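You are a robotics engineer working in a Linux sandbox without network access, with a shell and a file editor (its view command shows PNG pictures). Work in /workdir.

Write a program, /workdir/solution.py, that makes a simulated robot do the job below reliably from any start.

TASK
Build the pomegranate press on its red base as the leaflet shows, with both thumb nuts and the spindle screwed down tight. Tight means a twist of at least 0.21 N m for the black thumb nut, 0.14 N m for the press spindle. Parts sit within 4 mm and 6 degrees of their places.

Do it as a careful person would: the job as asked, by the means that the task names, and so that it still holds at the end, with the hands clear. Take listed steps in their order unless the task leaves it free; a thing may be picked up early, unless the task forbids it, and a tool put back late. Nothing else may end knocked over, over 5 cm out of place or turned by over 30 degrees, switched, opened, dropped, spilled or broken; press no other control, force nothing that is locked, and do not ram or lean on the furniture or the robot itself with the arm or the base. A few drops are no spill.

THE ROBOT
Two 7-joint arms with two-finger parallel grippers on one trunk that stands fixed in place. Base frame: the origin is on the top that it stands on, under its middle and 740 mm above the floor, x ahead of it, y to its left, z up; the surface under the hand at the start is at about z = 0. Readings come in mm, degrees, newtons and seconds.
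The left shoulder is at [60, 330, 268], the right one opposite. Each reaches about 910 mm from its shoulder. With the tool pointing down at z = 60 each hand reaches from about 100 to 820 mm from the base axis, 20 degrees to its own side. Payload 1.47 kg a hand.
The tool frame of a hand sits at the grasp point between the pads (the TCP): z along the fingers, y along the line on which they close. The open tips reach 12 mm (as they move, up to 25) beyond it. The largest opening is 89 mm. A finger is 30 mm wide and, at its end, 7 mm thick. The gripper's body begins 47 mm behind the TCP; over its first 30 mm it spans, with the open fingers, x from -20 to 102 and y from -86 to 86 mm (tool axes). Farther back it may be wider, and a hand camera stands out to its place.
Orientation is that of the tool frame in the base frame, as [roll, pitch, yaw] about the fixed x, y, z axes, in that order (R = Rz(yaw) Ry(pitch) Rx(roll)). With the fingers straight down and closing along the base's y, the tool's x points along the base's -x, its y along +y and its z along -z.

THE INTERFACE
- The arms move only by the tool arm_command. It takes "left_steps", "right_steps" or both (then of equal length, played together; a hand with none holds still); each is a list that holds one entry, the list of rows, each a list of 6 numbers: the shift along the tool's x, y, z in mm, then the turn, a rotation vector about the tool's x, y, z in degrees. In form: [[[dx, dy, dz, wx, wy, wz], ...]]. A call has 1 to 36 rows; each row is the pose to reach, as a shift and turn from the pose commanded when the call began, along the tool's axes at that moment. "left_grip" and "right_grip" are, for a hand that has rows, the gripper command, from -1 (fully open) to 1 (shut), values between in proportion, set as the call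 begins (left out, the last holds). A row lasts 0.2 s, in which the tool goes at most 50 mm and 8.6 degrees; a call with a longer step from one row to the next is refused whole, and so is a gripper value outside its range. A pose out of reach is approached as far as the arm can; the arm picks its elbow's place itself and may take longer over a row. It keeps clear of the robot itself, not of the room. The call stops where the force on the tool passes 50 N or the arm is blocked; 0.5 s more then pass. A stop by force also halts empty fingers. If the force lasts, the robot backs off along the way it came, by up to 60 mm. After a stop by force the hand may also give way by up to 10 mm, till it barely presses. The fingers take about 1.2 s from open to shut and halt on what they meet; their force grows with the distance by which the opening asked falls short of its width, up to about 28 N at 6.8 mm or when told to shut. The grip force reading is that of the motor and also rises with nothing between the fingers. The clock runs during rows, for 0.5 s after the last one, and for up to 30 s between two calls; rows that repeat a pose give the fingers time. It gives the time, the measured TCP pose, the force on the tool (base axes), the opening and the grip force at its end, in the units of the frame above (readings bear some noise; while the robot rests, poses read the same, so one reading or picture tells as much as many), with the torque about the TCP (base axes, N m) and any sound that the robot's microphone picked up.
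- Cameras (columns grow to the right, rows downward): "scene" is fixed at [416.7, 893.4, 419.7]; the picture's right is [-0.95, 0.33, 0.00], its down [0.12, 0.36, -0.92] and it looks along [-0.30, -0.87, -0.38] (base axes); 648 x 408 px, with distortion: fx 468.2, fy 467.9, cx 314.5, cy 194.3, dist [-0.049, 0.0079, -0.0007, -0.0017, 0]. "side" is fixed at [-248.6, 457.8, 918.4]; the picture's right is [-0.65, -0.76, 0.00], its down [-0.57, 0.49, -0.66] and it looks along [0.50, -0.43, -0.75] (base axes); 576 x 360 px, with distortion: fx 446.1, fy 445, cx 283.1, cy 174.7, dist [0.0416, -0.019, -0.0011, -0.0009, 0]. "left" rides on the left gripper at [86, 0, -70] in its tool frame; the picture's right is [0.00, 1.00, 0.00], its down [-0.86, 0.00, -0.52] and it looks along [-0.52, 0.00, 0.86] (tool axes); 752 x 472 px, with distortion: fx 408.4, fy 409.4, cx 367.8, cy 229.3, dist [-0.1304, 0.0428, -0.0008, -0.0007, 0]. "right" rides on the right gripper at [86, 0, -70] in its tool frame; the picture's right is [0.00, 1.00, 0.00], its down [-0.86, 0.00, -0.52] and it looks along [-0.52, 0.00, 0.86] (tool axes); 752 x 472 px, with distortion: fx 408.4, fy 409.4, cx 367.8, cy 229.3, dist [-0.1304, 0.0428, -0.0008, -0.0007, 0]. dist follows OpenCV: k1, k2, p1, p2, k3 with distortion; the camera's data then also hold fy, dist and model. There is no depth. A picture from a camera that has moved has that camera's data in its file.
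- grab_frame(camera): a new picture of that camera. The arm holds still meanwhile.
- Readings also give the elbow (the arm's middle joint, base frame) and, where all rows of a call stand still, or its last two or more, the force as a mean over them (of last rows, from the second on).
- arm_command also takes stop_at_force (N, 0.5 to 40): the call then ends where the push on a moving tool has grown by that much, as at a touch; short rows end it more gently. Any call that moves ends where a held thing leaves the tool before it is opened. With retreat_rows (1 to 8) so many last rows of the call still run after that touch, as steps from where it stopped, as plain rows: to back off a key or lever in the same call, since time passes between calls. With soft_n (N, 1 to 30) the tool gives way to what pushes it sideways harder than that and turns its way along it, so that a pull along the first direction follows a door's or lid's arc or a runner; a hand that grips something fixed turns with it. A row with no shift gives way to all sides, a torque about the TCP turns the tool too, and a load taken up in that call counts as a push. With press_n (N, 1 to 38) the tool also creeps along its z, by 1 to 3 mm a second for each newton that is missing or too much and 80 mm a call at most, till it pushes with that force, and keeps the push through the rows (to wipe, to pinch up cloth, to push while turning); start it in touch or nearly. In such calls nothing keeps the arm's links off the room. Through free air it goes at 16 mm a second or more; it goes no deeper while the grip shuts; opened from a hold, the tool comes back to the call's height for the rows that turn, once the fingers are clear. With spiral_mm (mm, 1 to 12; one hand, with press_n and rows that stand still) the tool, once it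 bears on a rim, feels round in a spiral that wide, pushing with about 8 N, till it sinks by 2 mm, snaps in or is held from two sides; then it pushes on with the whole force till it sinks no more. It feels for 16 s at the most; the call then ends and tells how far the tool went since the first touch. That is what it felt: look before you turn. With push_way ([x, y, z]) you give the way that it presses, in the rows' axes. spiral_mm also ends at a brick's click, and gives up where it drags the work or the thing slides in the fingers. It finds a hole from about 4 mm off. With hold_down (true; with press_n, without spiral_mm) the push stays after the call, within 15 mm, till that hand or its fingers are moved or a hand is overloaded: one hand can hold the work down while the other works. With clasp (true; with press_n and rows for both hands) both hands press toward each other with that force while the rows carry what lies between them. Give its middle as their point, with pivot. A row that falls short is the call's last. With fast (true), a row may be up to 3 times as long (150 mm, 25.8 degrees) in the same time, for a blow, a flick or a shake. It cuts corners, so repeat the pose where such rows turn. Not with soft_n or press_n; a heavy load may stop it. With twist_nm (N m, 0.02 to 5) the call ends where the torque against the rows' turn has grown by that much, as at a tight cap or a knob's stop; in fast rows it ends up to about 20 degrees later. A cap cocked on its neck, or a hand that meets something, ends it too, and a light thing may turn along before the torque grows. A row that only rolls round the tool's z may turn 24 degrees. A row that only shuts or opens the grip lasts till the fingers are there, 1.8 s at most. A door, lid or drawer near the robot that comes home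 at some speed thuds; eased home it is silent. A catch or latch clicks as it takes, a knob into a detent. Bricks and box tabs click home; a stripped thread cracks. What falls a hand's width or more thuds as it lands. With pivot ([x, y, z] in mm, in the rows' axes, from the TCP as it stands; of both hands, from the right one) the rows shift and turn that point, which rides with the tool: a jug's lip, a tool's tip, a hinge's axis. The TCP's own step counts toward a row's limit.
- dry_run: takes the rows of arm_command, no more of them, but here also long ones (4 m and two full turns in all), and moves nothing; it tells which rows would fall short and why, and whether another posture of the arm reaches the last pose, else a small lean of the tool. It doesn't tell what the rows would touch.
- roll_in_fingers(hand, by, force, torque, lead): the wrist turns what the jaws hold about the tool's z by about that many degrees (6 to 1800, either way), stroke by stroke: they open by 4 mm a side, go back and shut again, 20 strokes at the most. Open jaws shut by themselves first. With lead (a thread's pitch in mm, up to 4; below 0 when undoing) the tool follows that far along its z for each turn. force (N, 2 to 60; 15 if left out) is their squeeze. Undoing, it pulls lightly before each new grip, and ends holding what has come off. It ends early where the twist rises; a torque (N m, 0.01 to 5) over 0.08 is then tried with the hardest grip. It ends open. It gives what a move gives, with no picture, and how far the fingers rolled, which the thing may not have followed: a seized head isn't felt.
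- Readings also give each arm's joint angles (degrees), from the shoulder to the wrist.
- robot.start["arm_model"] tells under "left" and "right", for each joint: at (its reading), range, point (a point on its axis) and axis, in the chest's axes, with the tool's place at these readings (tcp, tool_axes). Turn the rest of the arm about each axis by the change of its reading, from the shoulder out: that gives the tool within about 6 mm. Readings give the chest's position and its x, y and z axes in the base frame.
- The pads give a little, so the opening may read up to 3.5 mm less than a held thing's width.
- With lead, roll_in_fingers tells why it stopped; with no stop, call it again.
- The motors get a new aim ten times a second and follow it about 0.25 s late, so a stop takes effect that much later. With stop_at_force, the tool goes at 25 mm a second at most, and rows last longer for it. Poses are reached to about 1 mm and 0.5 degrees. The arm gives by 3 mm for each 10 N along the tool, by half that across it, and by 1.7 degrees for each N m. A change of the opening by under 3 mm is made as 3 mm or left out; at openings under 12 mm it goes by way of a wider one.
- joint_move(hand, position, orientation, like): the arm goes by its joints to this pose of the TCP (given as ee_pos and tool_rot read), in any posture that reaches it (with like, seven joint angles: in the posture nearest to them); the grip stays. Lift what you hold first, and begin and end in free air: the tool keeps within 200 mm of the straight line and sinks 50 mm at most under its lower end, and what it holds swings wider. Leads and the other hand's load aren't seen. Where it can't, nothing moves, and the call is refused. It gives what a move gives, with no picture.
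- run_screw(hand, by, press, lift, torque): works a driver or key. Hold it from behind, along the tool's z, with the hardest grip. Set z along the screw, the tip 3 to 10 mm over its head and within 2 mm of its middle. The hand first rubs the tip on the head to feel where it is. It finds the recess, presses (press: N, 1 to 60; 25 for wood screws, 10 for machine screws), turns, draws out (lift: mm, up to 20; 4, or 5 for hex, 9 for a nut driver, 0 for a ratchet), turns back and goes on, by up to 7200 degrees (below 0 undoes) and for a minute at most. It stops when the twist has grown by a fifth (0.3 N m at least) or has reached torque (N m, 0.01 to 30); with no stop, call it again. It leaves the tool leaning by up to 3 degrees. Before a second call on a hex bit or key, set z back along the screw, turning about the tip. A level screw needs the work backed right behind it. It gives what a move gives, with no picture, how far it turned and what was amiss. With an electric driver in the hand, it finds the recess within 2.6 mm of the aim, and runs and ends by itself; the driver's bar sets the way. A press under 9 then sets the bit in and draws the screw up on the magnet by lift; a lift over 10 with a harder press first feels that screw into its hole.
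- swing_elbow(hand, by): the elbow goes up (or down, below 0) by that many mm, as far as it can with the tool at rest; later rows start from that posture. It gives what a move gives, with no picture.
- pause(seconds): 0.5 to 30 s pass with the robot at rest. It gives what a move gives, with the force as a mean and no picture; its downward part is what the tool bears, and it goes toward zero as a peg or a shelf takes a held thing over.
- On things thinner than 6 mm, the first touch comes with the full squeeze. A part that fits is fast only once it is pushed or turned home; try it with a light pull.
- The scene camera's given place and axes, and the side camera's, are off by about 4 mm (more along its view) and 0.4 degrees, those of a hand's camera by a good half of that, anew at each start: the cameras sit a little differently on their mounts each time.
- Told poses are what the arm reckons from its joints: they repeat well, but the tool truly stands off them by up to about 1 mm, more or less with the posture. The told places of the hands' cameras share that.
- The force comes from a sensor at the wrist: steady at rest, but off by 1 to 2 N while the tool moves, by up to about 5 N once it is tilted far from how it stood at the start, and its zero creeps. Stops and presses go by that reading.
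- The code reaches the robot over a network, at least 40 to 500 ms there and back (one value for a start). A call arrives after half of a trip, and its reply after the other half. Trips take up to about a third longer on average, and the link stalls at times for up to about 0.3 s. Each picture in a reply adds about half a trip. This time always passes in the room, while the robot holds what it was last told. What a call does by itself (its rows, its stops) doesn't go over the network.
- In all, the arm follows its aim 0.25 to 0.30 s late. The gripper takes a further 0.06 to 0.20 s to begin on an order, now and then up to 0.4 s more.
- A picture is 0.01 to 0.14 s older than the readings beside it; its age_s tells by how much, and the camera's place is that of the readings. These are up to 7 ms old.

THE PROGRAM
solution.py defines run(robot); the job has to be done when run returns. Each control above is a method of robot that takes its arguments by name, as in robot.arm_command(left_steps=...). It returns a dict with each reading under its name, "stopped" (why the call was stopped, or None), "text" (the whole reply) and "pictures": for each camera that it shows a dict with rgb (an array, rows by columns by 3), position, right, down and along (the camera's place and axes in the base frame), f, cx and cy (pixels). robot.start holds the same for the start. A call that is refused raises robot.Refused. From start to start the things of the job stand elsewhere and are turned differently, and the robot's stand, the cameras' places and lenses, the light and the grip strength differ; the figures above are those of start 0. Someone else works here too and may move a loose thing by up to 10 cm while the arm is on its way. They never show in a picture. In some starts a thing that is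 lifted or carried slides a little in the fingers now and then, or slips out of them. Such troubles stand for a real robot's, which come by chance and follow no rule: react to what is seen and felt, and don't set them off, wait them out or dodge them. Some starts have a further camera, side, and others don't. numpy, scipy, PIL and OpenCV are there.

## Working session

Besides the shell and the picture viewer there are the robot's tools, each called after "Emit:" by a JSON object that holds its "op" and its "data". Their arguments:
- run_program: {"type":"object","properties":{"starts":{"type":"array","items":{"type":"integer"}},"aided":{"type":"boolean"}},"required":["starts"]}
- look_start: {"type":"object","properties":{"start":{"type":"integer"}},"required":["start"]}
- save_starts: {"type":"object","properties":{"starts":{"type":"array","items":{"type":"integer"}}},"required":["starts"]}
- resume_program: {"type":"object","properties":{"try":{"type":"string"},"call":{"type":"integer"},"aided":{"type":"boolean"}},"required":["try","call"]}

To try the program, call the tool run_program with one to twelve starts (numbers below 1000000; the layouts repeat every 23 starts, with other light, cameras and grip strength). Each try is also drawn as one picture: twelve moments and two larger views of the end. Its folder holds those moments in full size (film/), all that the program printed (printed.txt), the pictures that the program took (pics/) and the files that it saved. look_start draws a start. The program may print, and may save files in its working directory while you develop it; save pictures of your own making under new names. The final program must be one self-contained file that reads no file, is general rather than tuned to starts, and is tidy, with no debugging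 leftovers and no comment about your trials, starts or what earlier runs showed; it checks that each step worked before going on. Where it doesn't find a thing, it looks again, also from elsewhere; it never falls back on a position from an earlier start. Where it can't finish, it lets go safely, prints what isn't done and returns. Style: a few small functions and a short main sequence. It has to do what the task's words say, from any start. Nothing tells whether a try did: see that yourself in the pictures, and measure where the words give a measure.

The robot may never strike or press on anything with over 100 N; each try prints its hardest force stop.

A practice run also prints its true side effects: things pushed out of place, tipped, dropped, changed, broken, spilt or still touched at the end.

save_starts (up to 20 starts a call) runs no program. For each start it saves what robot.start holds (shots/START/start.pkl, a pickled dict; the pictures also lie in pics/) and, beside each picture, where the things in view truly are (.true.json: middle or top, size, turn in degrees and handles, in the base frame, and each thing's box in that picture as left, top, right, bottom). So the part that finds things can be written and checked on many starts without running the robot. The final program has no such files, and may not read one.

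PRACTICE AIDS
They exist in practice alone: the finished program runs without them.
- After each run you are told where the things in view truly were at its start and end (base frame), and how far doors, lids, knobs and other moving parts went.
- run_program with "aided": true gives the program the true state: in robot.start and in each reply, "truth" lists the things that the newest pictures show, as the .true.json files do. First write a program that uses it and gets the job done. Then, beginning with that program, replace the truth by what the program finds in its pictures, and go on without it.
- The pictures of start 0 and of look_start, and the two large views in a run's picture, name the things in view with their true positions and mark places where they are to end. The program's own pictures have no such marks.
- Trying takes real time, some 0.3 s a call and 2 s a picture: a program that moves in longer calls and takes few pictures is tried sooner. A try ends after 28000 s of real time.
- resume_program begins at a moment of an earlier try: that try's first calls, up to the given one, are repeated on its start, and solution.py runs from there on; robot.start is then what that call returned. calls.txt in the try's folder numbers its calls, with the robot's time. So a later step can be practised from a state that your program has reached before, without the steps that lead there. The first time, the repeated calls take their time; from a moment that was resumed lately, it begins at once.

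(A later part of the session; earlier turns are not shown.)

```bash
cd /workdir; cat src/e_arm.py src/f_bench.py
```

```text
# ---------------------------------------------------------------- the arms

PARKED = {'left': pointing_down(165, 715, 330, 165), 'right': pointing_down(400, -520, 330, 60)}
CLEAR_HEIGHT, CLEAR_RADIUS = 290, 490


class Arm:
    def __init__(self, robot, side):
        self.robot, self.side, self.reading = robot, side, robot.start
        model, chest = robot.start['arm_model'][side], np.array(robot.start['chest position'])
        self.model_angles, self.model_tool = np.array(model['at']), np.array(model['tool_axes']).T
        self.model_points, self.model_tcp = model['point'] + chest, model['tcp'] + chest
        self.model_axes = model['axis'] / norm(model['axis'], axis=1)[:, None]
        self.shoulder, self.sense = self.model_points[0, :2], np.sign(self.model_axes[0, 2])
        self.aim, self.mount, self.wood, self.mishaps = self.pose, None, None, []

    def read(self, name):
        return self.reading[f'{self.side}_{name}']

    @property
    def pose(self):
        return pose(*self.read('ee_pos'), *self.read('tool_rot'))

    @property
    def wrist(self):
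        """The last joint's angle; it grows as the hand screws something in."""
        return self.sense * self.read('joint angles')[6]

    @property
    def force(self):
        return np.array(self.read('contact_force'))

    def mishaps_near(self, T):
        return sum(apart(T, P) < 45 and abs(wrap(heading(T) - heading(P))) < 40 for P in self.mishaps)

    def polar(self, T):
        x, y = T[:2, 3] - self.shoulder
        return np.hypot(x, y), np.degrees(np.arctan2(y, x))

    def forward(self, angles):
        """The tool's place and rotation, and a point on and the direction of each joint's axis."""
        R, shift, points, axes = np.eye(3), np.zeros(3), [], []
        turns = Rotation.from_rotvec(self.model_axes * (angles - self.model_angles)[:, None], degrees=True).as_matrix()
        for point, axis, turn in zip(self.model_points, self.model_axes, turns):
            points.append(R @ point + shift)
            axes.append(R @ axis)
            shift, R = R @ (point - turn @ point) + shift, R @ turn
        return R @ self.model_tcp + shift, R @ self.model_tool, np.array(points), np.array(axes)

    def angles_for(self, T):
        """Joint angles for a hand pose with the elbow straight up, or None."""
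        bearing = self.polar(T @ pose(z=-270))[1]
        angles = np.array([self.sense * bearing, -20, 0, 120, 0, 70, self.sense * wrap(bearing - heading(T) + 180)])
        for _ in range(25):
            tcp, R, points, axes = self.forward(angles)
            error = np.r_[(T[:3, 3] - tcp) / 300, Rotation.from_matrix(T[:3, :3] @ R.T).as_rotvec()]
            if norm(error) < 1e-3:
                return np.r_[angles[:6], wrap(angles[6])]
            J = np.vstack([np.cross(axes, tcp - points).T / 300, axes.T]) * (1, 1, 0, 1, 1, 1, 1)
            step = np.degrees(J.T @ np.linalg.solve(J @ J.T + 1e-4 * np.eye(6), error))
            angles += step * min(1, 25 / abs(step).max())
        return None

    def slack(self, T):
        """How many degrees the joints have to spare at a hand pose; below 0 if it is out of reach."""
        q = self.angles_for(T)
        if q is None:
            return -99
        return min(4 * (181 - q[3]), q[3] - 25, 100 - abs(q[4]), q[5] - 12, 160 - q[5], 165 - abs(q[6]))

    def rows(self, path):
        return {f'{self.side}_steps': [[to_row(inv(self.aim) @ T).tolist() for T in path]]}

    def can_follow(self, path):
        return 'fall short' not in self.robot.dry_run(**self.rows(path[::-1 - len(path) // 36][::-1]))['text']

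    def follow(self, path, **options):
        """Goes through the poses and tells whether it got to the last one."""
        for i in range(0, len(path), 36):
            try:
                self.reading = self.robot.arm_command(**self.rows(path[i:i + 36]), **options)
            except self.robot.Refused as refusal:
                raise Trouble(f'a move was refused: {refusal}')
            self.aim = path[i:i + 36][-1]
            if self.reading['stopped'] or 'out of reach' in self.reading['text']:
                self.aim = self.pose
                return False
        return True

    def move(self, T, step=35, **options):
        start, row = self.aim, to_row(inv(self.aim) @ T)
        n = int(max(norm(row[:3]) / step, norm(row[3:]) / 8)) + 1
        arrived = self.follow([between(start, T, (k + 1) / n) for k in range(n)], **options)
        if "row's line" in (self.reading['stopped'] or '') and norm(row[:3]) > 2:
            self.aim = between(start, T, to_row(inv(start) @ self.pose)[:3] @ row[:3] / (row[:3] @ row[:3]))
        return arrived

    def roll(self, angle, step, **options):
        n = int(np.ceil(abs(angle) / step))
        return self.follow([self.aim @ pose(yaw=angle * (k + 1) / n) for k in range(n)], **options)

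    def arcs(self, T):
        """Some ways round the shoulder to a hand pose that leans as the hand does now."""
        start, end = np.array([*self.polar(self.aim), self.aim[2, 3], 0]), np.array([*self.polar(T), T[2, 3], 0])
        twist = wrap(heading(T) - heading(self.aim)) - (end[1] - start[1])
        angles = self.angles_for(T)
        end[3] = twist + 360 * round((self.wrist - (0 if angles is None else self.sense * angles[6]) - twist) / 360)
        middle = (start + end)[:3] / 2
        for stops in ([], [(*middle, 0)], [(*middle, end[3])], [(380, *start[1:]), (380, *end[1:])]):
            path = []
            for a, b in zip([start, *stops], [*stops, end]):
                radial, bearing, up, turn = np.subtract(b, a)
                n = int(max(abs(bearing + turn) / 8, norm([radial, np.radians(bearing) * max(a[0], b[0]), up]) / 35)) + 1
                for r, bearing, z, turn in np.linspace(a, b, n + 1)[1:]:
                    path.append(pose(yaw=bearing - start[1] + turn) @ self.aim)
                    path[-1][:3, 3] = *(self.shoulder + direction(bearing) * r), z
            yield path

    def swing(self, T, obstacles):
        """Goes round the shoulder to a hand pose, by the way that leaves most room."""
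        if norm(self.aim[2, :3] - T[2, :3]) > .2:
            self.move(pointing_down(*self.aim[:3, 3], heading(self.aim)))
        boxes = hand_boxes(self.read('grip_width'))
        ways = sorted(self.arcs(T), key=lambda way: -min(min(self.slack(P), clearance(P, boxes, obstacles), 12)
                                                         for P in way))
        return self.follow(next(filter(self.can_follow, ways), ways[0])) and self.move(T)

    def drawn_in(self, T):
        """A hand pose made so high and near the shoulder that a swing from there passes over everything."""
        radius, bearing = self.polar(T)
        return pose(*direction(bearing) * min(0, CLEAR_RADIUS - radius), max(0, CLEAR_HEIGHT - T[2, 3])) @ T

    def is_at(self, T):
        return norm(to_row(inv(self.aim) @ T)) < 3

    def move_joints(self, T):
        angles = self.angles_for(T)
        like = {} if angles is None else {'like': np.r_[angles[:6], angles[6].clip(-170, 170)].tolist()}
        turn = Rotation.from_matrix(T[:3, :3]).as_euler('xyz', degrees=True)
        try:
            self.reading = self.robot.joint_move(hand=self.side, position=T[:3, 3].tolist(),
                                                 orientation=turn.tolist(), **like)
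            self.aim = self.pose if self.reading['stopped'] else T
        except self.robot.Refused:
            self.swing(T, np.zeros((0, 3)))

    def jump(self, T):
        """Takes the empty hand from one pose high above the table to another."""
        if self.is_at(T):
            return
        for go, P in (self.move, self.drawn_in(self.aim)), (self.move_joints, self.drawn_in(T)), (self.move, T):
            if not self.is_at(P):
                go(P)
            if norm(self.pose[:3, 3] - P[:3, 3]) > 15:
                raise Trouble(f'the {self.side} arm did not get where it was sent')

    def grip(self, opening):
        self.follow([self.aim], **{f'{self.side}_grip': float(np.clip(1 - 2 * opening / 89, -1, 1))})

    def settle(self):
        """In free air, draws the assumed aim toward where the hand has come to rest."""
        self.aim = between(self.aim, self.pose, .5)

    def look(self):
        """Lets the arm settle and takes a picture. The first must show the open fingers over the table."""
        self.reading = self.robot.pause(seconds=.5)
        self.settle()
        picture, opening = self.robot.grab_frame(camera=self.side)['pictures'][self.side], self.read('grip_width')
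        if self.mount is None:
            self.mount = camera_mount(picture, opening)
        view = View(picture, self.pose, self.mount, opening)
        if self.wood is None:
            self.wood = view.table_colour()
        view.wood = self.wood
        return view


# ---------------------------------------------------------------- the bench

SURVEY = {'right': [(220, 0, 150), (420, 0, 130), (230, -200, 150), (380, -300, 90)],
          'left': [(220, 130, 180), (420, 150, 180), (350, 370, 180)]}
SURVEY_SHIFTS = [(0, 0), (45, 40), (-30, -45)]
SEARCH_ORDER = [BRIDGE, CROSSBAR, SPOUT, BASKET, BLACK, BRASS, PLUNGER, NUT, SPINDLE, BEAKER]
ACROSS, ASLANT = (90, -90, 60, -60), (45, -45, 135, -135)
TRUNK = np.vstack([post(0, 0, 58, 0, 80), post(35, 0, 42, 0, 115), post(0, 0, 30, 0, 500)])


class Bench:
    """The two arms and what is known to stand on the table."""

    def __init__(self, robot):
        self.arms = [Arm(robot, 'right'), Arm(robot, 'left')]
        self.todo, self.base, self.built, self.loose = list(STEPS), None, [], []
        self.first_views, self.homes = None, []     # the first pictures, and the loose things as they showed there
        self.inspector = None                       # the arm that measured the press last
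        self.leaflet_foot = 0

    def other(self, arm):
        return self.arms[arm is self.arms[0]]

    def use(self, arm):
        """Sends the other arm out of the way."""
        self.other(arm).jump(PARKED[self.other(arm).side])

    def things(self):
        return [self.base, *self.built, *self.loose]

    def parts(self, shape):
        return [thing for thing in self.loose if thing.shape is shape]

    def needed(self, shape):
        return sum(step.shape is shape for step in self.todo)

    def seat(self, step):
        return self.base.pose @ pose(step.along, 0, step.seat)

    def obstacles(self, arm):
        """Points that this arm has to keep clear of."""
        leaflet = [(self.leaflet_foot + .72 * z, self.base.pose[1, 3] + aside, z + 5)
                   for z in range(0, 270, 15) for aside in range(-280, 270, 20)]
        columns = [post(*arm.shoulder, 60, 0, 330), post(*self.other(arm).shoulder, 145, 0, 700)]
        return np.vstack([TRUNK, leaflet, *columns, *map(surface, self.things())])

    def move_press(self, shift):
        for thing in [self.base, *self.built]:
            thing.pose = shift @ thing.pose

    def check_press(self, views):
        """Refines where the press is, by its crossbar once that is on, and tells whether it is still about there."""
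        mark = next((thing for thing in self.built if thing.shape is CROSSBAR), self.base)
        T, quality = fit_placed(views, mark.shape, mark.pose, [thing for thing in self.built if thing is not mark])
        if quality > SEEN:
            self.move_press(T @ inv(mark.pose))
        return quality > SEEN

    def find_press(self, views):
        found = find(views, BASE, 1, [])
        if not found:
            raise Trouble('the base is not in sight')
        poses = [pose(*found[0].pose[:2, 3], yaw=heading(found[0].pose) + yaw) for yaw in (0, 180)]
        self.base = self.base or Thing(BASE, poses[0])
        self.move_press(min(poses, key=lambda T: abs(wrap(heading(T) - heading(self.base.pose)))) @ inv(self.base.pose))

    def note_leaflet(self):
        """The leaflet leans back from behind the farthest thing in front of the base."""
        x, y = self.base.pose[:2, 3]
        ahead = [thing.middle[0, 3] for thing in self.loose if abs(thing.middle[1, 3] - y) < 240 - 50 * (not thing.stray)]
        self.leaflet_foot = max(self.leaflet_foot, max([x + 100, *ahead]) + 35)

    def survey(self, repeats):
        """Looks over the table, from other places when repeated, and finds the base and the upright parts."""
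        dx, dy = SURVEY_SHIFTS[repeats % len(SURVEY_SHIFTS)]
        self.inspector, views = None, []
        for arm in self.arms[::-1]:
            self.use(arm)
            for x, y, yaw in SURVEY[arm.side]:
                arm.jump(pointing_down(x + dx, y + dy, 300, yaw, 25))
                views.append(arm.look())
        if not (self.base and self.check_press(views)):
            self.find_press(views)
        self.loose = [thing for thing in self.parts(CROWN) if fit_resting(views, CROWN, thing.pose, [])[1] > SEEN]
        for shape in filter(self.needed, SEARCH_ORDER):
            self.loose += find(views, shape, self.needed(shape), self.things())
        self.loose += find(views, CROWN, 2 - len(self.parts(CROWN)), self.things())
        self.note_leaflet()
        if not self.first_views:
            self.first_views, self.homes = views, [replace(thing) for thing in self.loose]
        return views

    def unlike(self, shape):
        """The known things that a stray part of this shape cannot be."""
        return self.built + [thing for thing in self.loose if thing.shape not in (shape, CROWN)]

    def look_round(self, spot):
        """Pictures of a spot from up to three sides."""
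        poses = [pointing_down(*spot[:2, 3], 300, yaw) @ pose(x=70) for yaw in range(0, 360, 30)]
        within_reach = {arm: [T for T in poses if arm.slack(T) > 5 and clearance(T, hand_boxes(89), obstacles) > 10]
                        for arm, obstacles in zip(self.arms, map(self.obstacles, self.arms))}
        arm, views = max(self.arms, key=lambda arm: len(within_reach[arm]) - arm.polar(spot)[0] / 100), []
        self.use(arm)
        for T in within_reach[arm][::(len(within_reach[arm]) + 2) // 3 or 1]:
            arm.jump(T)
            views.append(arm.look())
        return views

    def examine(self, shape, spot):
        """Looks closely whether a part of this shape lies at a spot, and if so notes how."""
        views = self.look_round(spot)
        T, quality = fit_dropped(views, shape, spot, [self.base, *self.unlike(shape)]) if views else (spot, 0)
        if quality > SURE:
            part = Thing(shape, T, stray=True)
            self.loose = [thing for thing in self.loose if apart(thing.middle, part.middle) > 20] + [part]
            self.note_leaflet()
        return quality > SURE

    def seek(self, shape, views):
        """Unless all parts of this shape are where they began, finds one that has strayed, however it lies."""
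        moved = [part for part in self.parts(shape)
                 if not any(home.shape is shape and apart(home.pose, part.pose) < 6 for home in self.homes)]
        if len(self.parts(shape)) - len(moved) < self.needed(shape):
            spots = islice(changed_spots(views, self.first_views, shape, self.unlike(shape)), 3)
            if not any(self.examine(shape, spot) for spot in [*spots, *(part.pose for part in moved)]):
                self.loose = [thing for thing in self.loose if thing not in moved]

    def bare_places(self):
        """Places on the table itself from which parts have gone."""
        return [home.pose for home in self.homes if not home.shape.stands_at and home.shape is not CROWN
                and all(apart(home.pose, thing.middle) > 55 for thing in self.loose)]

    def holders(self):
        """Points on the pegs and holders in which parts stood."""
        return np.vstack([np.zeros((0, 3))] + [surface(home).clip(None, (1e4, 1e4, 40)) for home in self.homes
                                               if home.shape.stands_at and home.shape not in BARS])

    def look_at_press(self, arm, yaws):
        self.use(arm)
        poses = [pointing_down(*self.base.pose[:2, 3], 300, heading(self.base.pose) + yaw, 8) for yaw in yaws]
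        arm.jump(max(poses, key=lambda T: min(arm.slack(T), 10)))
        return arm.look()

    def inspect(self, arm):
        """Measures the press with the hand that is to work on it."""
        if self.inspector is not arm and not self.check_press([self.look_at_press(arm, ACROSS)]):
            raise Trouble('the press is not where it was')
        self.inspector = arm
```

```bash
cd /workdir; cat src/g_job.py
```

```text
# ---------------------------------------------------------------- planning a grasp

def carry_height(grasp):
    return max(230 + grasp[2, 3], 255)


@dataclass
class Plan:
    score: float
    arm: Arm
    step: Step
    grasp: np.ndarray               # the hand's pose in the part's frame
    site: np.ndarray                # the pose that the part is to have, in the frame of the press's base


def is_handy(T, boxes):
    """Whether a hand pose points well down, closes about level and keeps the hand off the table."""
    return T[2, 2] < -.4 and abs(T[2, 1]) < .45 and (boxes.reshape(-1, 3, 2) * T[2, :3, None]).min(2).sum(1).min() > 1 - T[2, 3]


def roomiest(arm, poses, width, play, obstacles, top, wrist=None):
    """The score and index of the hand pose with most room that the arm can reach, also from the height top."""
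    shut, opened, best = hand_boxes(width), hand_boxes(width + play), (-np.inf, None)
    rooms = [(clearance(T, opened, obstacles), k) for k, T in enumerate(poses) if is_handy(T, shut)]
    for room, k in sorted(rooms, reverse=True):
        if room <= max(best[0], -8):
            break
        slack = min(arm.slack(poses[k]), arm.slack(at_height(poses[k], top)))
        if slack > 0:
            off = 0 if wrist is None else abs(arm.sense * arm.angles_for(poses[k])[6] - wrist)
            best = max(best, (room + .4 * min(0, slack - 15) - .2 * off - 6 * arm.mishaps_near(poses[k]), k))
    return best


def fitting_plans(bench, step, part, arm):
    """Ways for this arm to take the part straight to its seat."""
    obstacles = bench.obstacles(arm)
    sites = [pose(step.along, 0, step.seat, yaw=yaw) for yaw in range(0, 360, 180 if step.shape in BARS else 10)]
    for lean, shift, up in product(step.leans, step.shifts, (0, 4.5, 7) if part.stray and step.shape in BARS else (0,)):
        grasps = [pointing_down(shift, 0, step.grip_height + up, yaw, lean) @ inv(pads(step.width))
                  for yaw in step.yaws or range(0, 360, 10)]
        top = carry_height(grasps[0])
        for group in [[grasp] for grasp in grasps] if step.yaws else [grasps]:
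            taking, k = roomiest(arm, [part.pose @ grasp for grasp in group], step.width, step.play, obstacles, top)
            if k is None:
                continue
            poses = [bench.base.pose @ site @ group[k] for site in sites]
            placing, i = roomiest(arm, poses, step.width, 10, obstacles, top, -130 if step.pitch else None)
            if step.pitch:
                placing = min(placing, *(clearance(T, hand_boxes(step.width), obstacles) for T in poses[::2]))
            if i is not None:
                awkward = .1 * abs(lean) + .15 * abs(shift) + .6 * up - (arm is bench.inspector)
                yield Plan(min(taking, placing + 8) - awkward, arm, step, group[k], sites[i])


def any_grasps(step):
    """Grasps with any lean, also beside the part's axis or past its end, each with a score for its hold."""
    shape = step.shape
    low, high = next(solid[2:4] for solid in shape.cylinders + shape.slabs if solid[2] < step.grip_height < solid[3])
    axis = np.outer(np.arange(low + 2, high - 1), (0, 0, 1))
    corners = apply(pose(yaw=-step.yaws[0] if step.yaws else 0), shape.corners)
    for lean, off, z in product(range(-170, 181, 10), (0, 4, 8, 12), np.linspace(low + 4, high + 2, 6)):
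        pad = pointing_down(off * np.sign(lean), 0, z, 0, lean)
        aside, _, depth = apply(inv(pad), axis).T
        hold, grasp = sum((abs(aside) < 14) & (depth > -20) & (depth < 9)), pad @ inv(pads(step.width))
        if hold >= 5 and clearance(grasp, hand_boxes(step.width + 3), corners) > 1:
            yield grasp, min(hold, 14) / 2 - abs(z - (low + high) / 2) / 10 - 7


def righting_sites(bench, step):
    """Where a part may be stood up, or else laid down, each as a score and the poses to choose from.

    The spindle cannot stand on the table, so it goes loosely into its hole.
    """
    turns = [pose(yaw=yaw) for yaw in range(0, 360, 20)]
    if step.shape is SPINDLE:
        yield 0, [at_height(bench.seat(step), step.rest) @ turn for turn in turns]
        return
    for score, T in (0, pose()), (-20, step.shape.lying(pose(pitch=90))), (-20, step.shape.lying(pose(pitch=-90))):
        yield score, [place @ turn @ T for place in bench.bare_places() for turn in turns]


def righting_plans(bench, step, part, arm):
    """Ways for this arm to set a fallen part down elsewhere, upright if one turn of the hand can do that."""
    obstacles, choices = np.vstack([bench.obstacles(arm), bench.holders()]), list(righting_sites(bench, step))
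    ends = (pose(), step.shape.flip) if step.shape in REVERSIBLE else (pose(),)
    spins = [end @ pose(yaw=yaw) for end in ends for yaw in step.yaws or range(0, 360, 15)]
    for grasp, hold in any_grasps(step):
        poses = [part.pose @ spin @ grasp for spin in spins]
        taking, k = roomiest(arm, poses, step.width, step.play, obstacles, CLEAR_HEIGHT)
        for score, sites in choices if k is not None else ():
            placing, i = roomiest(arm, [site @ grasp for site in sites], step.width, 10, obstacles, CLEAR_HEIGHT)
            if i is not None:
                site, slant = sites[i] @ inv(spins[k]), max(poses[k][2, 2], (sites[i] @ grasp)[2, 2]) + 1
                interim = replace(step, seat=site[2, 3], pitch=0)
                if step.shape is not SPINDLE:
                    interim.entry, interim.onto = interim.seat, None
                yield Plan(min(taking, placing) + score + hold - 10 * slant - 4, arm, interim, spins[k] @ grasp,
                           inv(bench.base.pose) @ site)


def best_plan(bench, step, part):
    arms = [arm for arm in bench.arms if bench.other(arm).polar(part.pose)[0] > 270]
    plans = [plan for arm in arms for plan in fitting_plans(bench, step, part, arm)]
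    if part.stray and step.shape not in BARS and all(plan.score < 3 for plan in plans):
        plans += [plan for arm in arms for plan in righting_plans(bench, step, part, arm)]
    if not plans:
        raise Trouble('there is no room for the hand')
    return max(plans, key=lambda plan: plan.score)


# ---------------------------------------------------------------- handling one part

class Job:
    """One go at fitting a part to the press, or at righting one that has fallen."""

    def __init__(self, bench, step):
        if not bench.parts(step.shape):
            raise Trouble('it is not in sight')
        self.part = min(bench.parts(step.shape), key=lambda part: (not part.stray, apart(part.pose, bench.seat(step))))
        bench.loose.remove(self.part)
        plan = best_plan(bench, step, self.part)
        self.bench, self.arm, self.step, self.grasp, self.site = bench, plan.arm, plan.step, plan.grasp, plan.site
        self.righting = plan.step is not step
        self.top = CLEAR_HEIGHT if self.righting else carry_height(self.grasp)
        self.held = None            # the part's pose in the tool frame while it is gripped
        self.place = None           # the pose that it is to have, as seen from above
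        self.idle = None            # the force reading while the part hangs free
        self.fitted = False

    @property
    def level(self):
        """The height of the held part's underside."""
        return (self.arm.pose @ self.held)[2, 3]

    @property
    def slant(self):
        return tilt(self.arm.pose @ self.held)

    @property
    def swivel(self):
        """How far the part has tipped in the fingers."""
        return tilt(self.grasp @ self.held)

    def goal(self, z):
        """The hand pose that has the part straight over its place, with its underside at height z."""
        return at_height(self.place, z) @ inv(self.held)

    def gripping(self):
        return abs(self.arm.read('grip_width') - self.step.width) < 4.5

    def measure(self):
        """Looks how the part lies in the fingers now, and returns the view."""
        view = self.arm.look()
        if not self.gripping():
            raise Trouble('it is not in the fingers')
        T, quality = fit_held(view, self.step.shape, view.hand @ self.held, view.hand @ pads(self.step.width))
        if quality < SEEN:
            raise Trouble('it has shifted in the fingers')
        self.held = inv(view.hand) @ T
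        return view

    def take(self):
        """Comes down over the part, looking again at each stage, and grips it."""
        arm, part, step = self.arm, self.part, self.step
        arm.jump(at_height(part.pose @ self.grasp, self.top))
        arm.grip(step.width + step.play)
        for above in (step.shape.height - step.grip_height + 55, 28, 0):
            if not arm.move(raised(part.pose @ self.grasp, above), stop_at_force=7):
                short = (arm.pose - part.pose @ self.grasp)[2, 3]
                if short > 4:
                    raise Trouble('something is in the way of the hand')
                self.grasp = inv(part.pose) @ raised(part.pose, short + 2.5) @ self.grasp
            T, quality = fit_resting([arm.look()], step.shape, part.pose, self.bench.things())
            if quality < SEEN:
                raise Trouble('it is not where it was')
            part.pose = T
        arm.move(part.pose @ self.grasp)
        arm.grip(0)
        if not self.gripping():
            raise Trouble('the fingers missed it')
        self.held = inv(self.grasp)

    def sidestep(self):
        """The shift that lets hand and part rise with most room, for they may be under the arm's own shoulder."""
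        arm, obstacles = self.arm, self.bench.obstacles(self.arm)
        corners = surface(Thing(self.step.shape, np.eye(4)))
        box = np.column_stack([corners.min(0).clip(None, 0), corners.max(0)]).reshape(1, 6)
        shoulder, boxes = np.vstack([obstacles, post(*arm.shoulder, 90, 50, 350)]), hand_boxes(self.step.width)

        def room(shift):
            way = [at_height(shift @ arm.aim, z) for z in np.linspace(arm.aim[2, 3] + 30, self.top, 6)]
            return min(min(clearance(T @ self.held, box, shoulder), clearance(T, boxes, obstacles), arm.slack(T), 10)
                       for T in way) - norm(shift[:3, 3]) / 20

        return max([pose()] + [pose(*direction(a) * d) for a in range(0, 360, 45) for d in (25, 50)], key=room)

    def lift(self):
        arm = self.arm
        if not (arm.move(raised(arm.aim, 6 if self.step.shape in BARS else 35), step=10)
                and arm.move(raised(self.sidestep() @ arm.aim, 30)) and arm.move(at_height(arm.aim, self.top))):
            raise Trouble('lifting it was stopped')
        self.measure()
        if self.swivel > 10 or inv(self.held)[2, 3] > self.grasp[2, 3] + 4.5 and not self.righting:
            raise Trouble('it has slid in the fingers')

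    def carry(self):
        """Takes the part over its seat and measures, in one picture, both it and what it goes onto."""
        arm, bench, onto = self.arm, self.bench, self.step.onto
        self.place = at_height(bench.base.pose @ self.site, 0)
        if not arm.swing(at_height(self.place @ self.grasp, self.top), bench.obstacles(arm)):
            raise Trouble('carrying it was stopped')
        view = self.measure()
        if self.swivel > 10:
            raise Trouble('it has tipped in the fingers')
        if onto:
            guess = next((thing.pose for thing in bench.things() if thing.shape is onto), self.place)
            others = [thing for thing in bench.built if thing.shape is not onto]
            T, quality = fit_placed([view], onto, guess, [Thing(self.step.shape, view.hand @ self.held), *others])
            if quality < SEEN:
                raise Trouble('the press is not where it was')
            self.place = pose(*T[:2, 3], yaw=heading(self.place) + heading(T) - heading(guess))

    def align(self):
        """Brings the part upright and centred just above its entry."""
        for _ in range(3):
            if not self.arm.move(self.goal(self.step.entry + 10), stop_at_force=7):
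                raise Trouble('something is in the way over the press')
            self.measure()
            off = to_row(inv(at_height(self.place, self.level)) @ self.arm.pose @ self.held)
            if norm(off[:2]) < 1 and norm(off[3:]) < .8:
                break
        self.idle = self.arm.force
        self.arm.move(self.goal(self.step.entry + 4), stop_at_force=7)

    def upright(self, z):
        """Like goal, but over the spot where the part is now."""
        return pose(*(self.arm.aim @ self.held - self.place)[:2, 3]) @ self.goal(z)

    def give_way(self):
        """Tells whether a rod or wall pushes the part sideways, and if so moves it off that and toward the middle."""
        push = (self.arm.force - self.idle)[:2]
        if norm(push) > 1.5:
            self.arm.move(pose(*(.45 * push).clip(-2, 2)) @ self.arm.aim)
        return norm(push) > 1.5

    def feel_round(self):
        """Slides the part in a small spiral, pressing it lightly on the edge that it has met."""
        self.arm.move(self.upright(self.level + 1))
        middle = raised(self.arm.aim, -1.7)
        self.arm.follow([pose(*direction(45 * k) * (.8 + .065 * k), -.025 * k) @ middle for k in range(36)],
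                        stop_at_force=7)
        if not self.give_way():
            self.arm.move(middle)
            self.give_way()

    def swing_in(self, z, side):
        """Levels a bar that is on one rod only at height z, swinging its high end across the other rod meanwhile."""
        T = self.arm.aim @ self.held
        end = pose(x=-ROD * np.sign(T[2, 0]))
        pivot = (T @ end)[:3, 3]
        tipped = pose(*pivot, yaw=heading(self.place) - heading(T)) @ pose(*-pivot) @ T @ end
        level = pose(*pivot[:2], z, yaw=heading(self.place))
        path = [between(tipped, level, share) @ pose(yaw=side * (1.6 * share - .8)) for share in np.linspace(0, 1, 12)]
        self.arm.follow([P @ inv(self.held @ end) for P in path[:1] + path], stop_at_force=5)
        self.arm.move(level @ inv(self.held @ end), stop_at_force=5)
        self.give_way()

    def enter(self, z):
        """Lowers the part past an edge to height z. A bar that catches at one end tips rather than pushes back."""
        bar = self.step.shape in BARS
        for attempt in range(7):
            if not self.arm.move(self.upright(z), stop_at_force=5) or bar:
                self.give_way()
                self.measure()
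            if bar and self.slant > 1.3:
                self.swing_in(z, (-1) ** attempt)
            elif self.level > z + 2:
                self.feel_round()
            else:
                return True
        return False

    def set_down(self):
        """Lowers the part the rest of the way, yielding if it binds, and tells whether it rests at its height."""
        arm, rest = self.arm, self.step.rest
        for _ in range(4):
            if self.level > rest + 20:
                arm.move(raised(arm.aim, rest + 5 - self.level), stop_at_force=10)
            if arm.move(raised(arm.aim, rest - 7 - self.level), stop_at_force=5):
                return False
            if abs(self.level - rest) < 2.2:
                return True
            arm.move(raised(arm.aim, 1.5))
            self.give_way()
            self.measure()
        return False

    def insert(self):
        """Puts the part onto its rods or into its hole. The rods have further edges a little below their tips."""
        step = self.step
        stages = sorted({max(step.entry - depth, step.rest + 3) for depth in (6, 13)}, reverse=True)
        for _ in range(4):
            self.align()
            if all(map(self.enter, stages)) and self.set_down() and (not step.pitch or self.start_thread()):
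                return
            if not self.arm.move(raised(self.arm.aim, step.entry + 10 - self.level), stop_at_force=20):
                raise Trouble('it is stuck part way')
        raise Trouble('it does not go into its place')

    def turn_about_part(self, angle, **options):
        centre = pose(*(self.arm.aim @ self.held)[:2, 3])
        turns = np.linspace(0, angle, int(abs(angle) / 8) + 2)[1:]
        return self.arm.follow([centre @ pose(yaw=-a) @ inv(centre) @ self.arm.aim for a in turns], **options)

    def start_thread(self):
        """Gives the first turn under a light push, and tells whether the thread then holds against a pull."""
        arm, start = self.arm, self.arm.wrist
        downward = arm.pose[:3, :3].T @ (0, 0, -1)
        self.turn_about_part(100 - start, press_n=4, push_way=downward.tolist(), twist_nm=.2)
        arm.aim = at_height(arm.aim, arm.pose[2, 3] - 2.5)
        pressed = arm.pose[2, 3]
        arm.move(raised(arm.aim, 6), step=2)
        if arm.pose[2, 3] - pressed < 1.5:
            return arm.move(raised(arm.aim, -3.5))
        arm.move(raised(arm.aim, 5))
        self.turn_about_part(start - arm.wrist)
        return False

    def regrip(self, z):
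        """Takes a new, upright grip half a turn back, and returns the torque sensor's zero."""
        arm = self.arm
        arm.grip(self.step.width + 14)
        arm.roll(-180, 22.5)
        arm.settle()
        self.held = inv(self.grasp)
        arm.move(pointing_down(*self.place[:2, 3], z + self.grasp[2, 3], heading(arm.aim)))
        zero = arm.read('ft_torque')[2]
        arm.grip(0)
        if not self.gripping():
            raise Trouble('the fingers lost it on its thread')
        return zero

    def wrench(self, zero):
        """Turns on in small steps while the twist lasts, and tells whether it has reached the step's torque."""
        arm, twists = self.arm, [0]
        while arm.wrist < 155 and (len(twists) < 5 or max(twists[-3:]) > .08):
            arm.roll(3 if twists[-1] < .17 else 1.5, 3)
            twists.append(arm.read('ft_torque')[2] - zero)
            if twists[-1] > self.step.torque:
                return True
        return False

    def screw_down(self):
        arm, step = self.arm, self.step
        turned, zero, tight = 220, 0, False
        while not tight:
            if turned > 2 * THREAD_TURN:
                raise Trouble('it does not come tight')
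            if arm.wrist > 20:
                zero = self.regrip(max(step.seat, step.rest - step.pitch * turned / 360))
            start, far = arm.wrist, turned < THREAD_TURN - 500
            if not arm.roll(max(90 - start, 30), 22.5 if far else 5, twist_nm=.2 if far else .1):
                if not arm.reading['stopped']:
                    raise Trouble('the hand cannot turn it there')
                tight = self.wrench(zero)
            turned += max(arm.wrist - start, 30)
        if turned < THREAD_TURN - 700:
            raise Trouble('it binds before it is down')

    def release(self):
        """Lets go and takes the hand straight up."""
        arm = self.arm
        if self.held is not None:
            self.part.pose, self.held = arm.pose @ self.held, None
            arm.grip(self.step.width + (6 if self.step.shape is PLUNGER else 10))
        if arm.aim[2, 3] < CLEAR_HEIGHT - 3:
            arm.move(raised(arm.aim, 30), step=15)
            arm.move(at_height(arm.aim, max(arm.aim[2, 3], CLEAR_HEIGHT)))
        arm.grip(89)

    def put_back(self):
        """After trouble, returns the part, if it is still held and comes free, to where it was taken from."""
        arm, origin = self.arm, self.part.pose
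        arm.mishaps.append(arm.pose)
        if self.held is not None and self.gripping():
            back = origin @ (inv(self.held) if self.swivel < 15 else self.grasp)
            arm.move(at_height(arm.aim, self.top), stop_at_force=20)
            if not arm.reading['stopped']:
                arm.swing(at_height(origin @ self.grasp, self.top), self.bench.obstacles(arm))
                for above in 50, -3:
                    if self.gripping():
                        arm.move(raised(back, above), stop_at_force=7)
        self.release()

    def run(self):
        self.bench.inspect(self.arm)
        self.take()
        self.lift()
        self.carry()
        self.insert()
        if self.step.pitch:
            self.screw_down()
        self.release()
        self.fitted = not self.righting

    def check(self):
        """Looks whether the part has stayed in its place, and then counts it as part of the press."""
        bench, step = self.bench, self.step
        guess = pose(*bench.seat(step)[:3, 3], yaw=heading(self.part.pose))
        for yaws in ACROSS, ASLANT:
            view = bench.look_at_press(self.arm, yaws)
            self.part.pose, quality = fit_placed([view], step.shape, guess, bench.things())
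            if quality > SEEN and apart(self.part.pose, guess) < 3.5:
                bench.built.append(self.part)
                bench.inspector = self.arm if yaws is ACROSS and bench.check_press([view]) else None
                return
        raise Trouble('it does not sit in its place')


# ---------------------------------------------------------------- the main sequence

def fit_part(bench, step):
    """Fits one part, looking over the whole table again whenever something goes wrong."""
    job, troubles, in_doubt = None, 0, False
    for _ in range(10):
        try:
            if in_doubt or not bench.parts(step.shape):
                bench.seek(step.shape, bench.survey(max(0, troubles - 1)))
            in_doubt = False
            if not (job and job.fitted and len(bench.parts(step.shape)) < bench.needed(step.shape)):
                job = Job(bench, step)
                job.run()
            if job.fitted:
                job.check()
                return True
            if not bench.examine(step.shape, job.part.pose):
                raise Trouble('it is not where it was set down')
        except Trouble as trouble:
            print(f'{step.shape.name}: {trouble}')
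            troubles, in_doubt = troubles + 1, True
            if job:
                with suppress(Trouble):
                    job.put_back()
    return False


def run(robot):
    bench = Bench(robot)
    while bench.todo and fit_part(bench, bench.todo[0]):
        print(f'{bench.todo.pop(0).shape.name}: in place')
    for arm in bench.arms:
        with suppress(Trouble):
            arm.jump(PARKED[arm.side])
    print('Not done: ' + ', '.join(step.shape.name for step in bench.todo) if bench.todo else 'The press is built.')
```

```bash
cd /workdir; cat dev/t_plan2.py; cat dev/x_drop.py; cat dev/hooks.py; cat dev/t_plan.py; cat dev/sub.py
```

```text
from t_plan import *
rng=np.random.default_rng(int(sys.argv[1]))
CASES=[(1,90,0,(380,-90)),(7,90,0,(330,0)),(7,90,0,(350,-130)),(10,90,0,(340,190)),(10,180,0,(350,130)),(0,90,0,(220,-150)),(4,180,0,(260,-120)),(4,48,0,(300,-100)),(5,90,0,(120,90)),(6,110,0,(130,150)),(12,94,0,(330,-80)),(9,0,0,(260,240)),(3,0,0,(130,220))]
for k,tip,spin,(x,y) in CASES:
    b=bench_of(int(sys.argv[1]))
    for st in STEPS[:k+1]:
        if not b.parts(st.shape): p=Thing(st.shape,pose())
        else: p=min(b.parts(st.shape),key=lambda t:apart(t.pose,b.seat(st))); b.loose.remove(p)
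        if st is not STEPS[k]: p.pose=b.seat(st); b.built.append(p)
    st=STEPS[k]; yaw=rng.uniform(0,360) if st.shape not in BARS else 10
    p=Thing(st.shape,pose(x,y)@st.shape.lying(pose(pitch=tip,yaw=yaw)@pose(yaw=90 if st.shape is SPINDLE else 0)),True)
    out=f'{st.shape.name} {tip} yaw {yaw:.0f}:'
    for n in range(3):
        t0=time.time(); b.loose.append(p); b.note_leaflet(); b.loose.remove(p)
        try: P=best_plan(b,st,p)
        except Trouble as t: out+=' NONE'; break
        W=b.base.pose@P.site; pad=(P.grasp@pads(st.width))[:3,3]
        out+=f" | {P.arm.side[0]} s{P.score:.0f} hand {180-tilt(p.pose@P.grasp):.0f}->{180-tilt(W@P.grasp):.0f} pad {np.hypot(*pad[:2]):.0f},{pad[2]:.0f} to {W[:3,3].astype(int)} tilt {tilt(W):.0f} {time.time()-t0:.0f}s"
        if P.step is st: break
        p=Thing(st.shape,W@st.shape.flip if st.shape in REVERSIBLE and tilt(W)>90 else W,True)
    print(out,flush=True)

def _run(robot):
    bench = Bench(robot); bench.survey()
    rng = np.random.default_rng(int(abs(robot.start['right_ee_pos'][0] * 1000 + bench.base.pose[0, 3] * 1e4)))
    order = [STEPS[i] for i in (0, 4, 5, 6, 1, 7, 12, 10, 3, 9)]
    for step in order:
        try:
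            job = Job(bench, step); arm = job.arm
            bench.use(arm); job.take()
            arm.move(raised(arm.aim, 35), step=10)
            u = rng.uniform(-.25, 1)
            arm.move(at_height(arm.aim, job.top if u > 0 else job.top + u * 600))
            if u > 0:
                place = at_height(bench.seat(step), 0) @ pose(yaw=job.yaw)
                way = next(arm.arcs(at_height(place @ job.grasp, job.top))); k = int(u * len(way))
                if k: arm.follow(way[:k])
                arm.follow(way[k:k + 4], **{f'{arm.side}_grip': -1.})
            tr('DROP', step.shape.name, round(u, 2), (arm.pose @ job.held)[:3, 3])
            job.release()
        except Trouble as t:
            print(step.shape.name, t); job.held = None; job.release()
    for k in range(2):
        for arm in bench.arms[::-1]:
            bench.use(arm)
            for x, y, yaw in SURVEY[arm.side]:
                arm.jump(pointing_down(x + SURVEY_SHIFTS[k + 1][0], y + SURVEY_SHIFTS[k + 1][1], 300, yaw, 25)); arm.look()


# ======== dev hooks
import pickle, sys, time, traceback
np.set_printoptions(precision=1, suppress=True, linewidth=250)
LOG = []; _out = open('trace.txt', 'w'); _print = print
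def tr(*a): _print(*a, file=_out, flush=True)
def print(*a): tr('#####', *a, round(time.time() - _W0)); _print(*a)
def _who(n=2):
    f = sys._getframe(n); o = []
    while f and len(o) < 2:
        if f.f_code.co_name not in ('move', 'follow', 'roll', 'g', 'look', '<lambda>', 'fit_resting', 'fit_shape', 'fit_placed'): o.append(f.f_code.co_name)
        f = f.f_back
    return '<'.join(o)
_W0 = time.time()
def _show(s, tag):
    r = s.reading
    if r['t'] > 3600: raise SystemError('too long')
    if 'out of reach' in r['text']: tr([l for l in r['text'].split('\n') if 'out of reach' in l])
    r = s.reading; ex = r['stopped'] or ('OUT OF REACH' if 'out of reach' in r['text'] else '')
    snd = [l for l in r['text'].split('\n') if 'sound' in l.lower() or 'heard' in l.lower()]
    tr(f"  {tag} t={r['t']} {s.side[0]}", s.pose[:3, 3], round(heading(s.pose), 1), 'w', s.read('grip_width'), 'F', s.read('contact_force'), 'M', s.read('ft_torque'), np.round(s.read('joint angles')).astype(int).tolist(), str(ex)[:150], *snd)
def _wrap(cls, name, after):
    f = getattr(cls, name) if cls else globals()[name]
    def g(*a, **k):
        w = _who(); r = f(*a, **k); after(w, r, *a, **k); return r
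    setattr(cls, name, g) if cls else globals().__setitem__(name, g)
_wrap(Arm, 'follow', lambda w, r, s, *a, **k: _show(s, w))
_wrap(Arm, 'move_joints', lambda w, r, s, *a, **k: _show(s, 'joints ' + w))
_lf = open('log.pkl', 'wb')
def _flush():
    if LOG and LOG[-1]: pickle.dump(LOG[-1], _lf); LOG[-1] = None
def _look(w, v, s):
    _flush()
    LOG.append(dict(tag=w, hand=s.side, pic=v.lens, pos=s.read('ee_pos'), rpy=s.read('tool_rot'), w=s.read('grip_width'), truth=s.reading.get('truth'), fits=[]))
    tr(f'  look {len(LOG) - 1}', w, s.pose[:3, 3])
_wrap(Arm, 'look', _look)
def _truth(shape, T):
    key = {'base': 'press base', 'juice beaker': 'beaker'}.get(shape.name, shape.name)
    ts = [t for t in LOG[-1]['truth'] or [] if key in t['name']]
    if not ts: return ''
    c = apply(T, np.array([0, 0, shape.height / 2])); t = min(ts, key=lambda t: norm(c - t['centre']))
    return f"true-> {np.array(t['centre']) - c} tilt {t['tilt']} yaw {t['yaw']}"
def _fit(w, r, views, shape, guess, *a):
    if 'fit_dropped' in w: return
    T, q = r; LOG[-1]['fits'].append((shape.name, T, guess, q))
    tr(f'    fit {w} {shape.name} q={q:.2f}', T[:3, 3], f'yaw {heading(T):.1f} tilt {tilt(T):.1f} moved', T[:3, 3] - guess[:3, 3], to_row(inv(guess) @ T)[3:], _truth(shape, T))
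_wrap(None, 'fit_dropped', _fit); _wrap(None, 'fit_shape', _fit); _wrap(None, 'fit_held', _fit)
_wrap(Job, '__init__', lambda w, r, s, *a: tr('== ', s.step.shape.name, s.arm.side, 'grasp yaw', round(heading(s.grasp)), 'lean', round(tilt(s.grasp @ pose(pitch=180))), 'goal yaw', round(heading(s.site)), *(['RIGHTING' if s.righting else 'STRAY', 'from', s.part.middle[:3, 3], 'tilt', round(tilt(s.part.pose)), 'hand', round(180 - tilt(s.part.pose @ s.grasp)), '->', (s.bench.base.pose @ s.site)[:3, 3], 'tilt', round(tilt(s.site)), 'hand', round(180 - tilt(s.site @ s.grasp)), 'pad', (s.grasp @ pads(s.step.width))[:3, 3]] if s.part.stray else [])))
_wrap(Job, 'enter', lambda w, r, s, z: tr('    ENTER to', round(z, 1), 'level', round(s.level, 1), r))
_wrap(Job, 'feel_round', lambda w, r, s: tr('    FEEL level', round(s.level, 1), 'slant', round(s.slant, 1)))
_wrap(Job, 'swing_in', lambda w, r, s, *a: tr('    SWING level', round(s.level, 1), 'slant', round(s.slant, 1)))
_wrap(Job, 'set_down', lambda w, r, s: tr('    DOWN rest', round(s.step.rest, 1), 'level', round(s.level, 1), r))
_wrap(Job, 'start_thread', lambda w, r, s: tr('    THREAD', r))
_wrap(Job, 'wrench', lambda w, r, s, z: tr('    WRENCH', r, 'twist', round(s.arm.read('ft_torque')[2] - z, 3), 'turned', round(sys._getframe(2).f_locals.get('turned', 0))))
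_run = run
def run(robot):
    t0 = time.process_time()
    try: _run(robot)
    except Exception: tr(traceback.format_exc()); raise
    finally:
        _flush(); _lf.close(); tr('cpu', time.process_time() - t0)
from lib import *
import json,time
def truth(s):
    T={}
    for f in glob.glob(f'/workdir/shots/{s}/pics/*.true.json'):
        for t in json.load(open(f))['things']: T[t['name'],tuple(t['centre'])]=t
    return list(T.values())
def bench_of(s):
    class Rb: start=pickle.load(open(f'/workdir/shots/{s}/start.pkl','rb'))
    b=Bench(Rb); ts=[Thing(NAMES[t['name']],tpose(t)) for t in truth(s) if t['name'] in NAMES]
    b.base=[t for t in ts if t.shape is BASE][0]; b.loose=[t for t in ts if t.shape is not BASE]
    if heading(b.base.pose)>0: b.base.pose=b.base.pose@pose(yaw=180)
    b.note_leaflet(); b.homes=[replace(t) for t in b.loose]; return b
def one(s):
    b=bench_of(s); out=[]
    for st in STEPS:
        if not b.parts(st.shape): out.append(st.shape.name[:5]+' ?'); continue
        p=min(b.parts(st.shape),key=lambda t:apart(t.pose,b.seat(st))); b.loose.remove(p)
        try:
            P=best_plan(b,st,p); sc,g,a=P.score,P.grasp,P.arm; b.inspector=a
            out.append(f"{st.shape.name.split()[-1][:2]} {a.side[0]}{round(tilt(g@pose(pitch=180)))}:{sc:.0f}"+(f"({(g@pads(st.width))[0,3]:.0f})" if abs((g@pads(st.width))[0,3])>1 else '')+('!' if sc<0 else ''))
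        except Trouble: out.append(st.shape.name[:5]+' NONE')
        p.pose=b.seat(st); b.built.append(p)
    print(s,b.base.pose[:2,3],round(heading(b.base.pose)),' '.join(out),flush=True)
if __name__=='__main__':
    for s in map(int,sys.argv[1:]): one(s)
import glob
def sub(p,a,b):
    p='/workdir/'+p; s=open(p).read(); assert s.count(a)==1,(p,a,s.count(a)); open(p,'w').write(s.replace(a,b))
def rep(a,b):
    ps=[p for p in sorted(glob.glob('/workdir/src/*.py')) if a in open(p).read()]
    assert len(ps)==1,(ps,a); sub(ps[0][9:],a,b)
```

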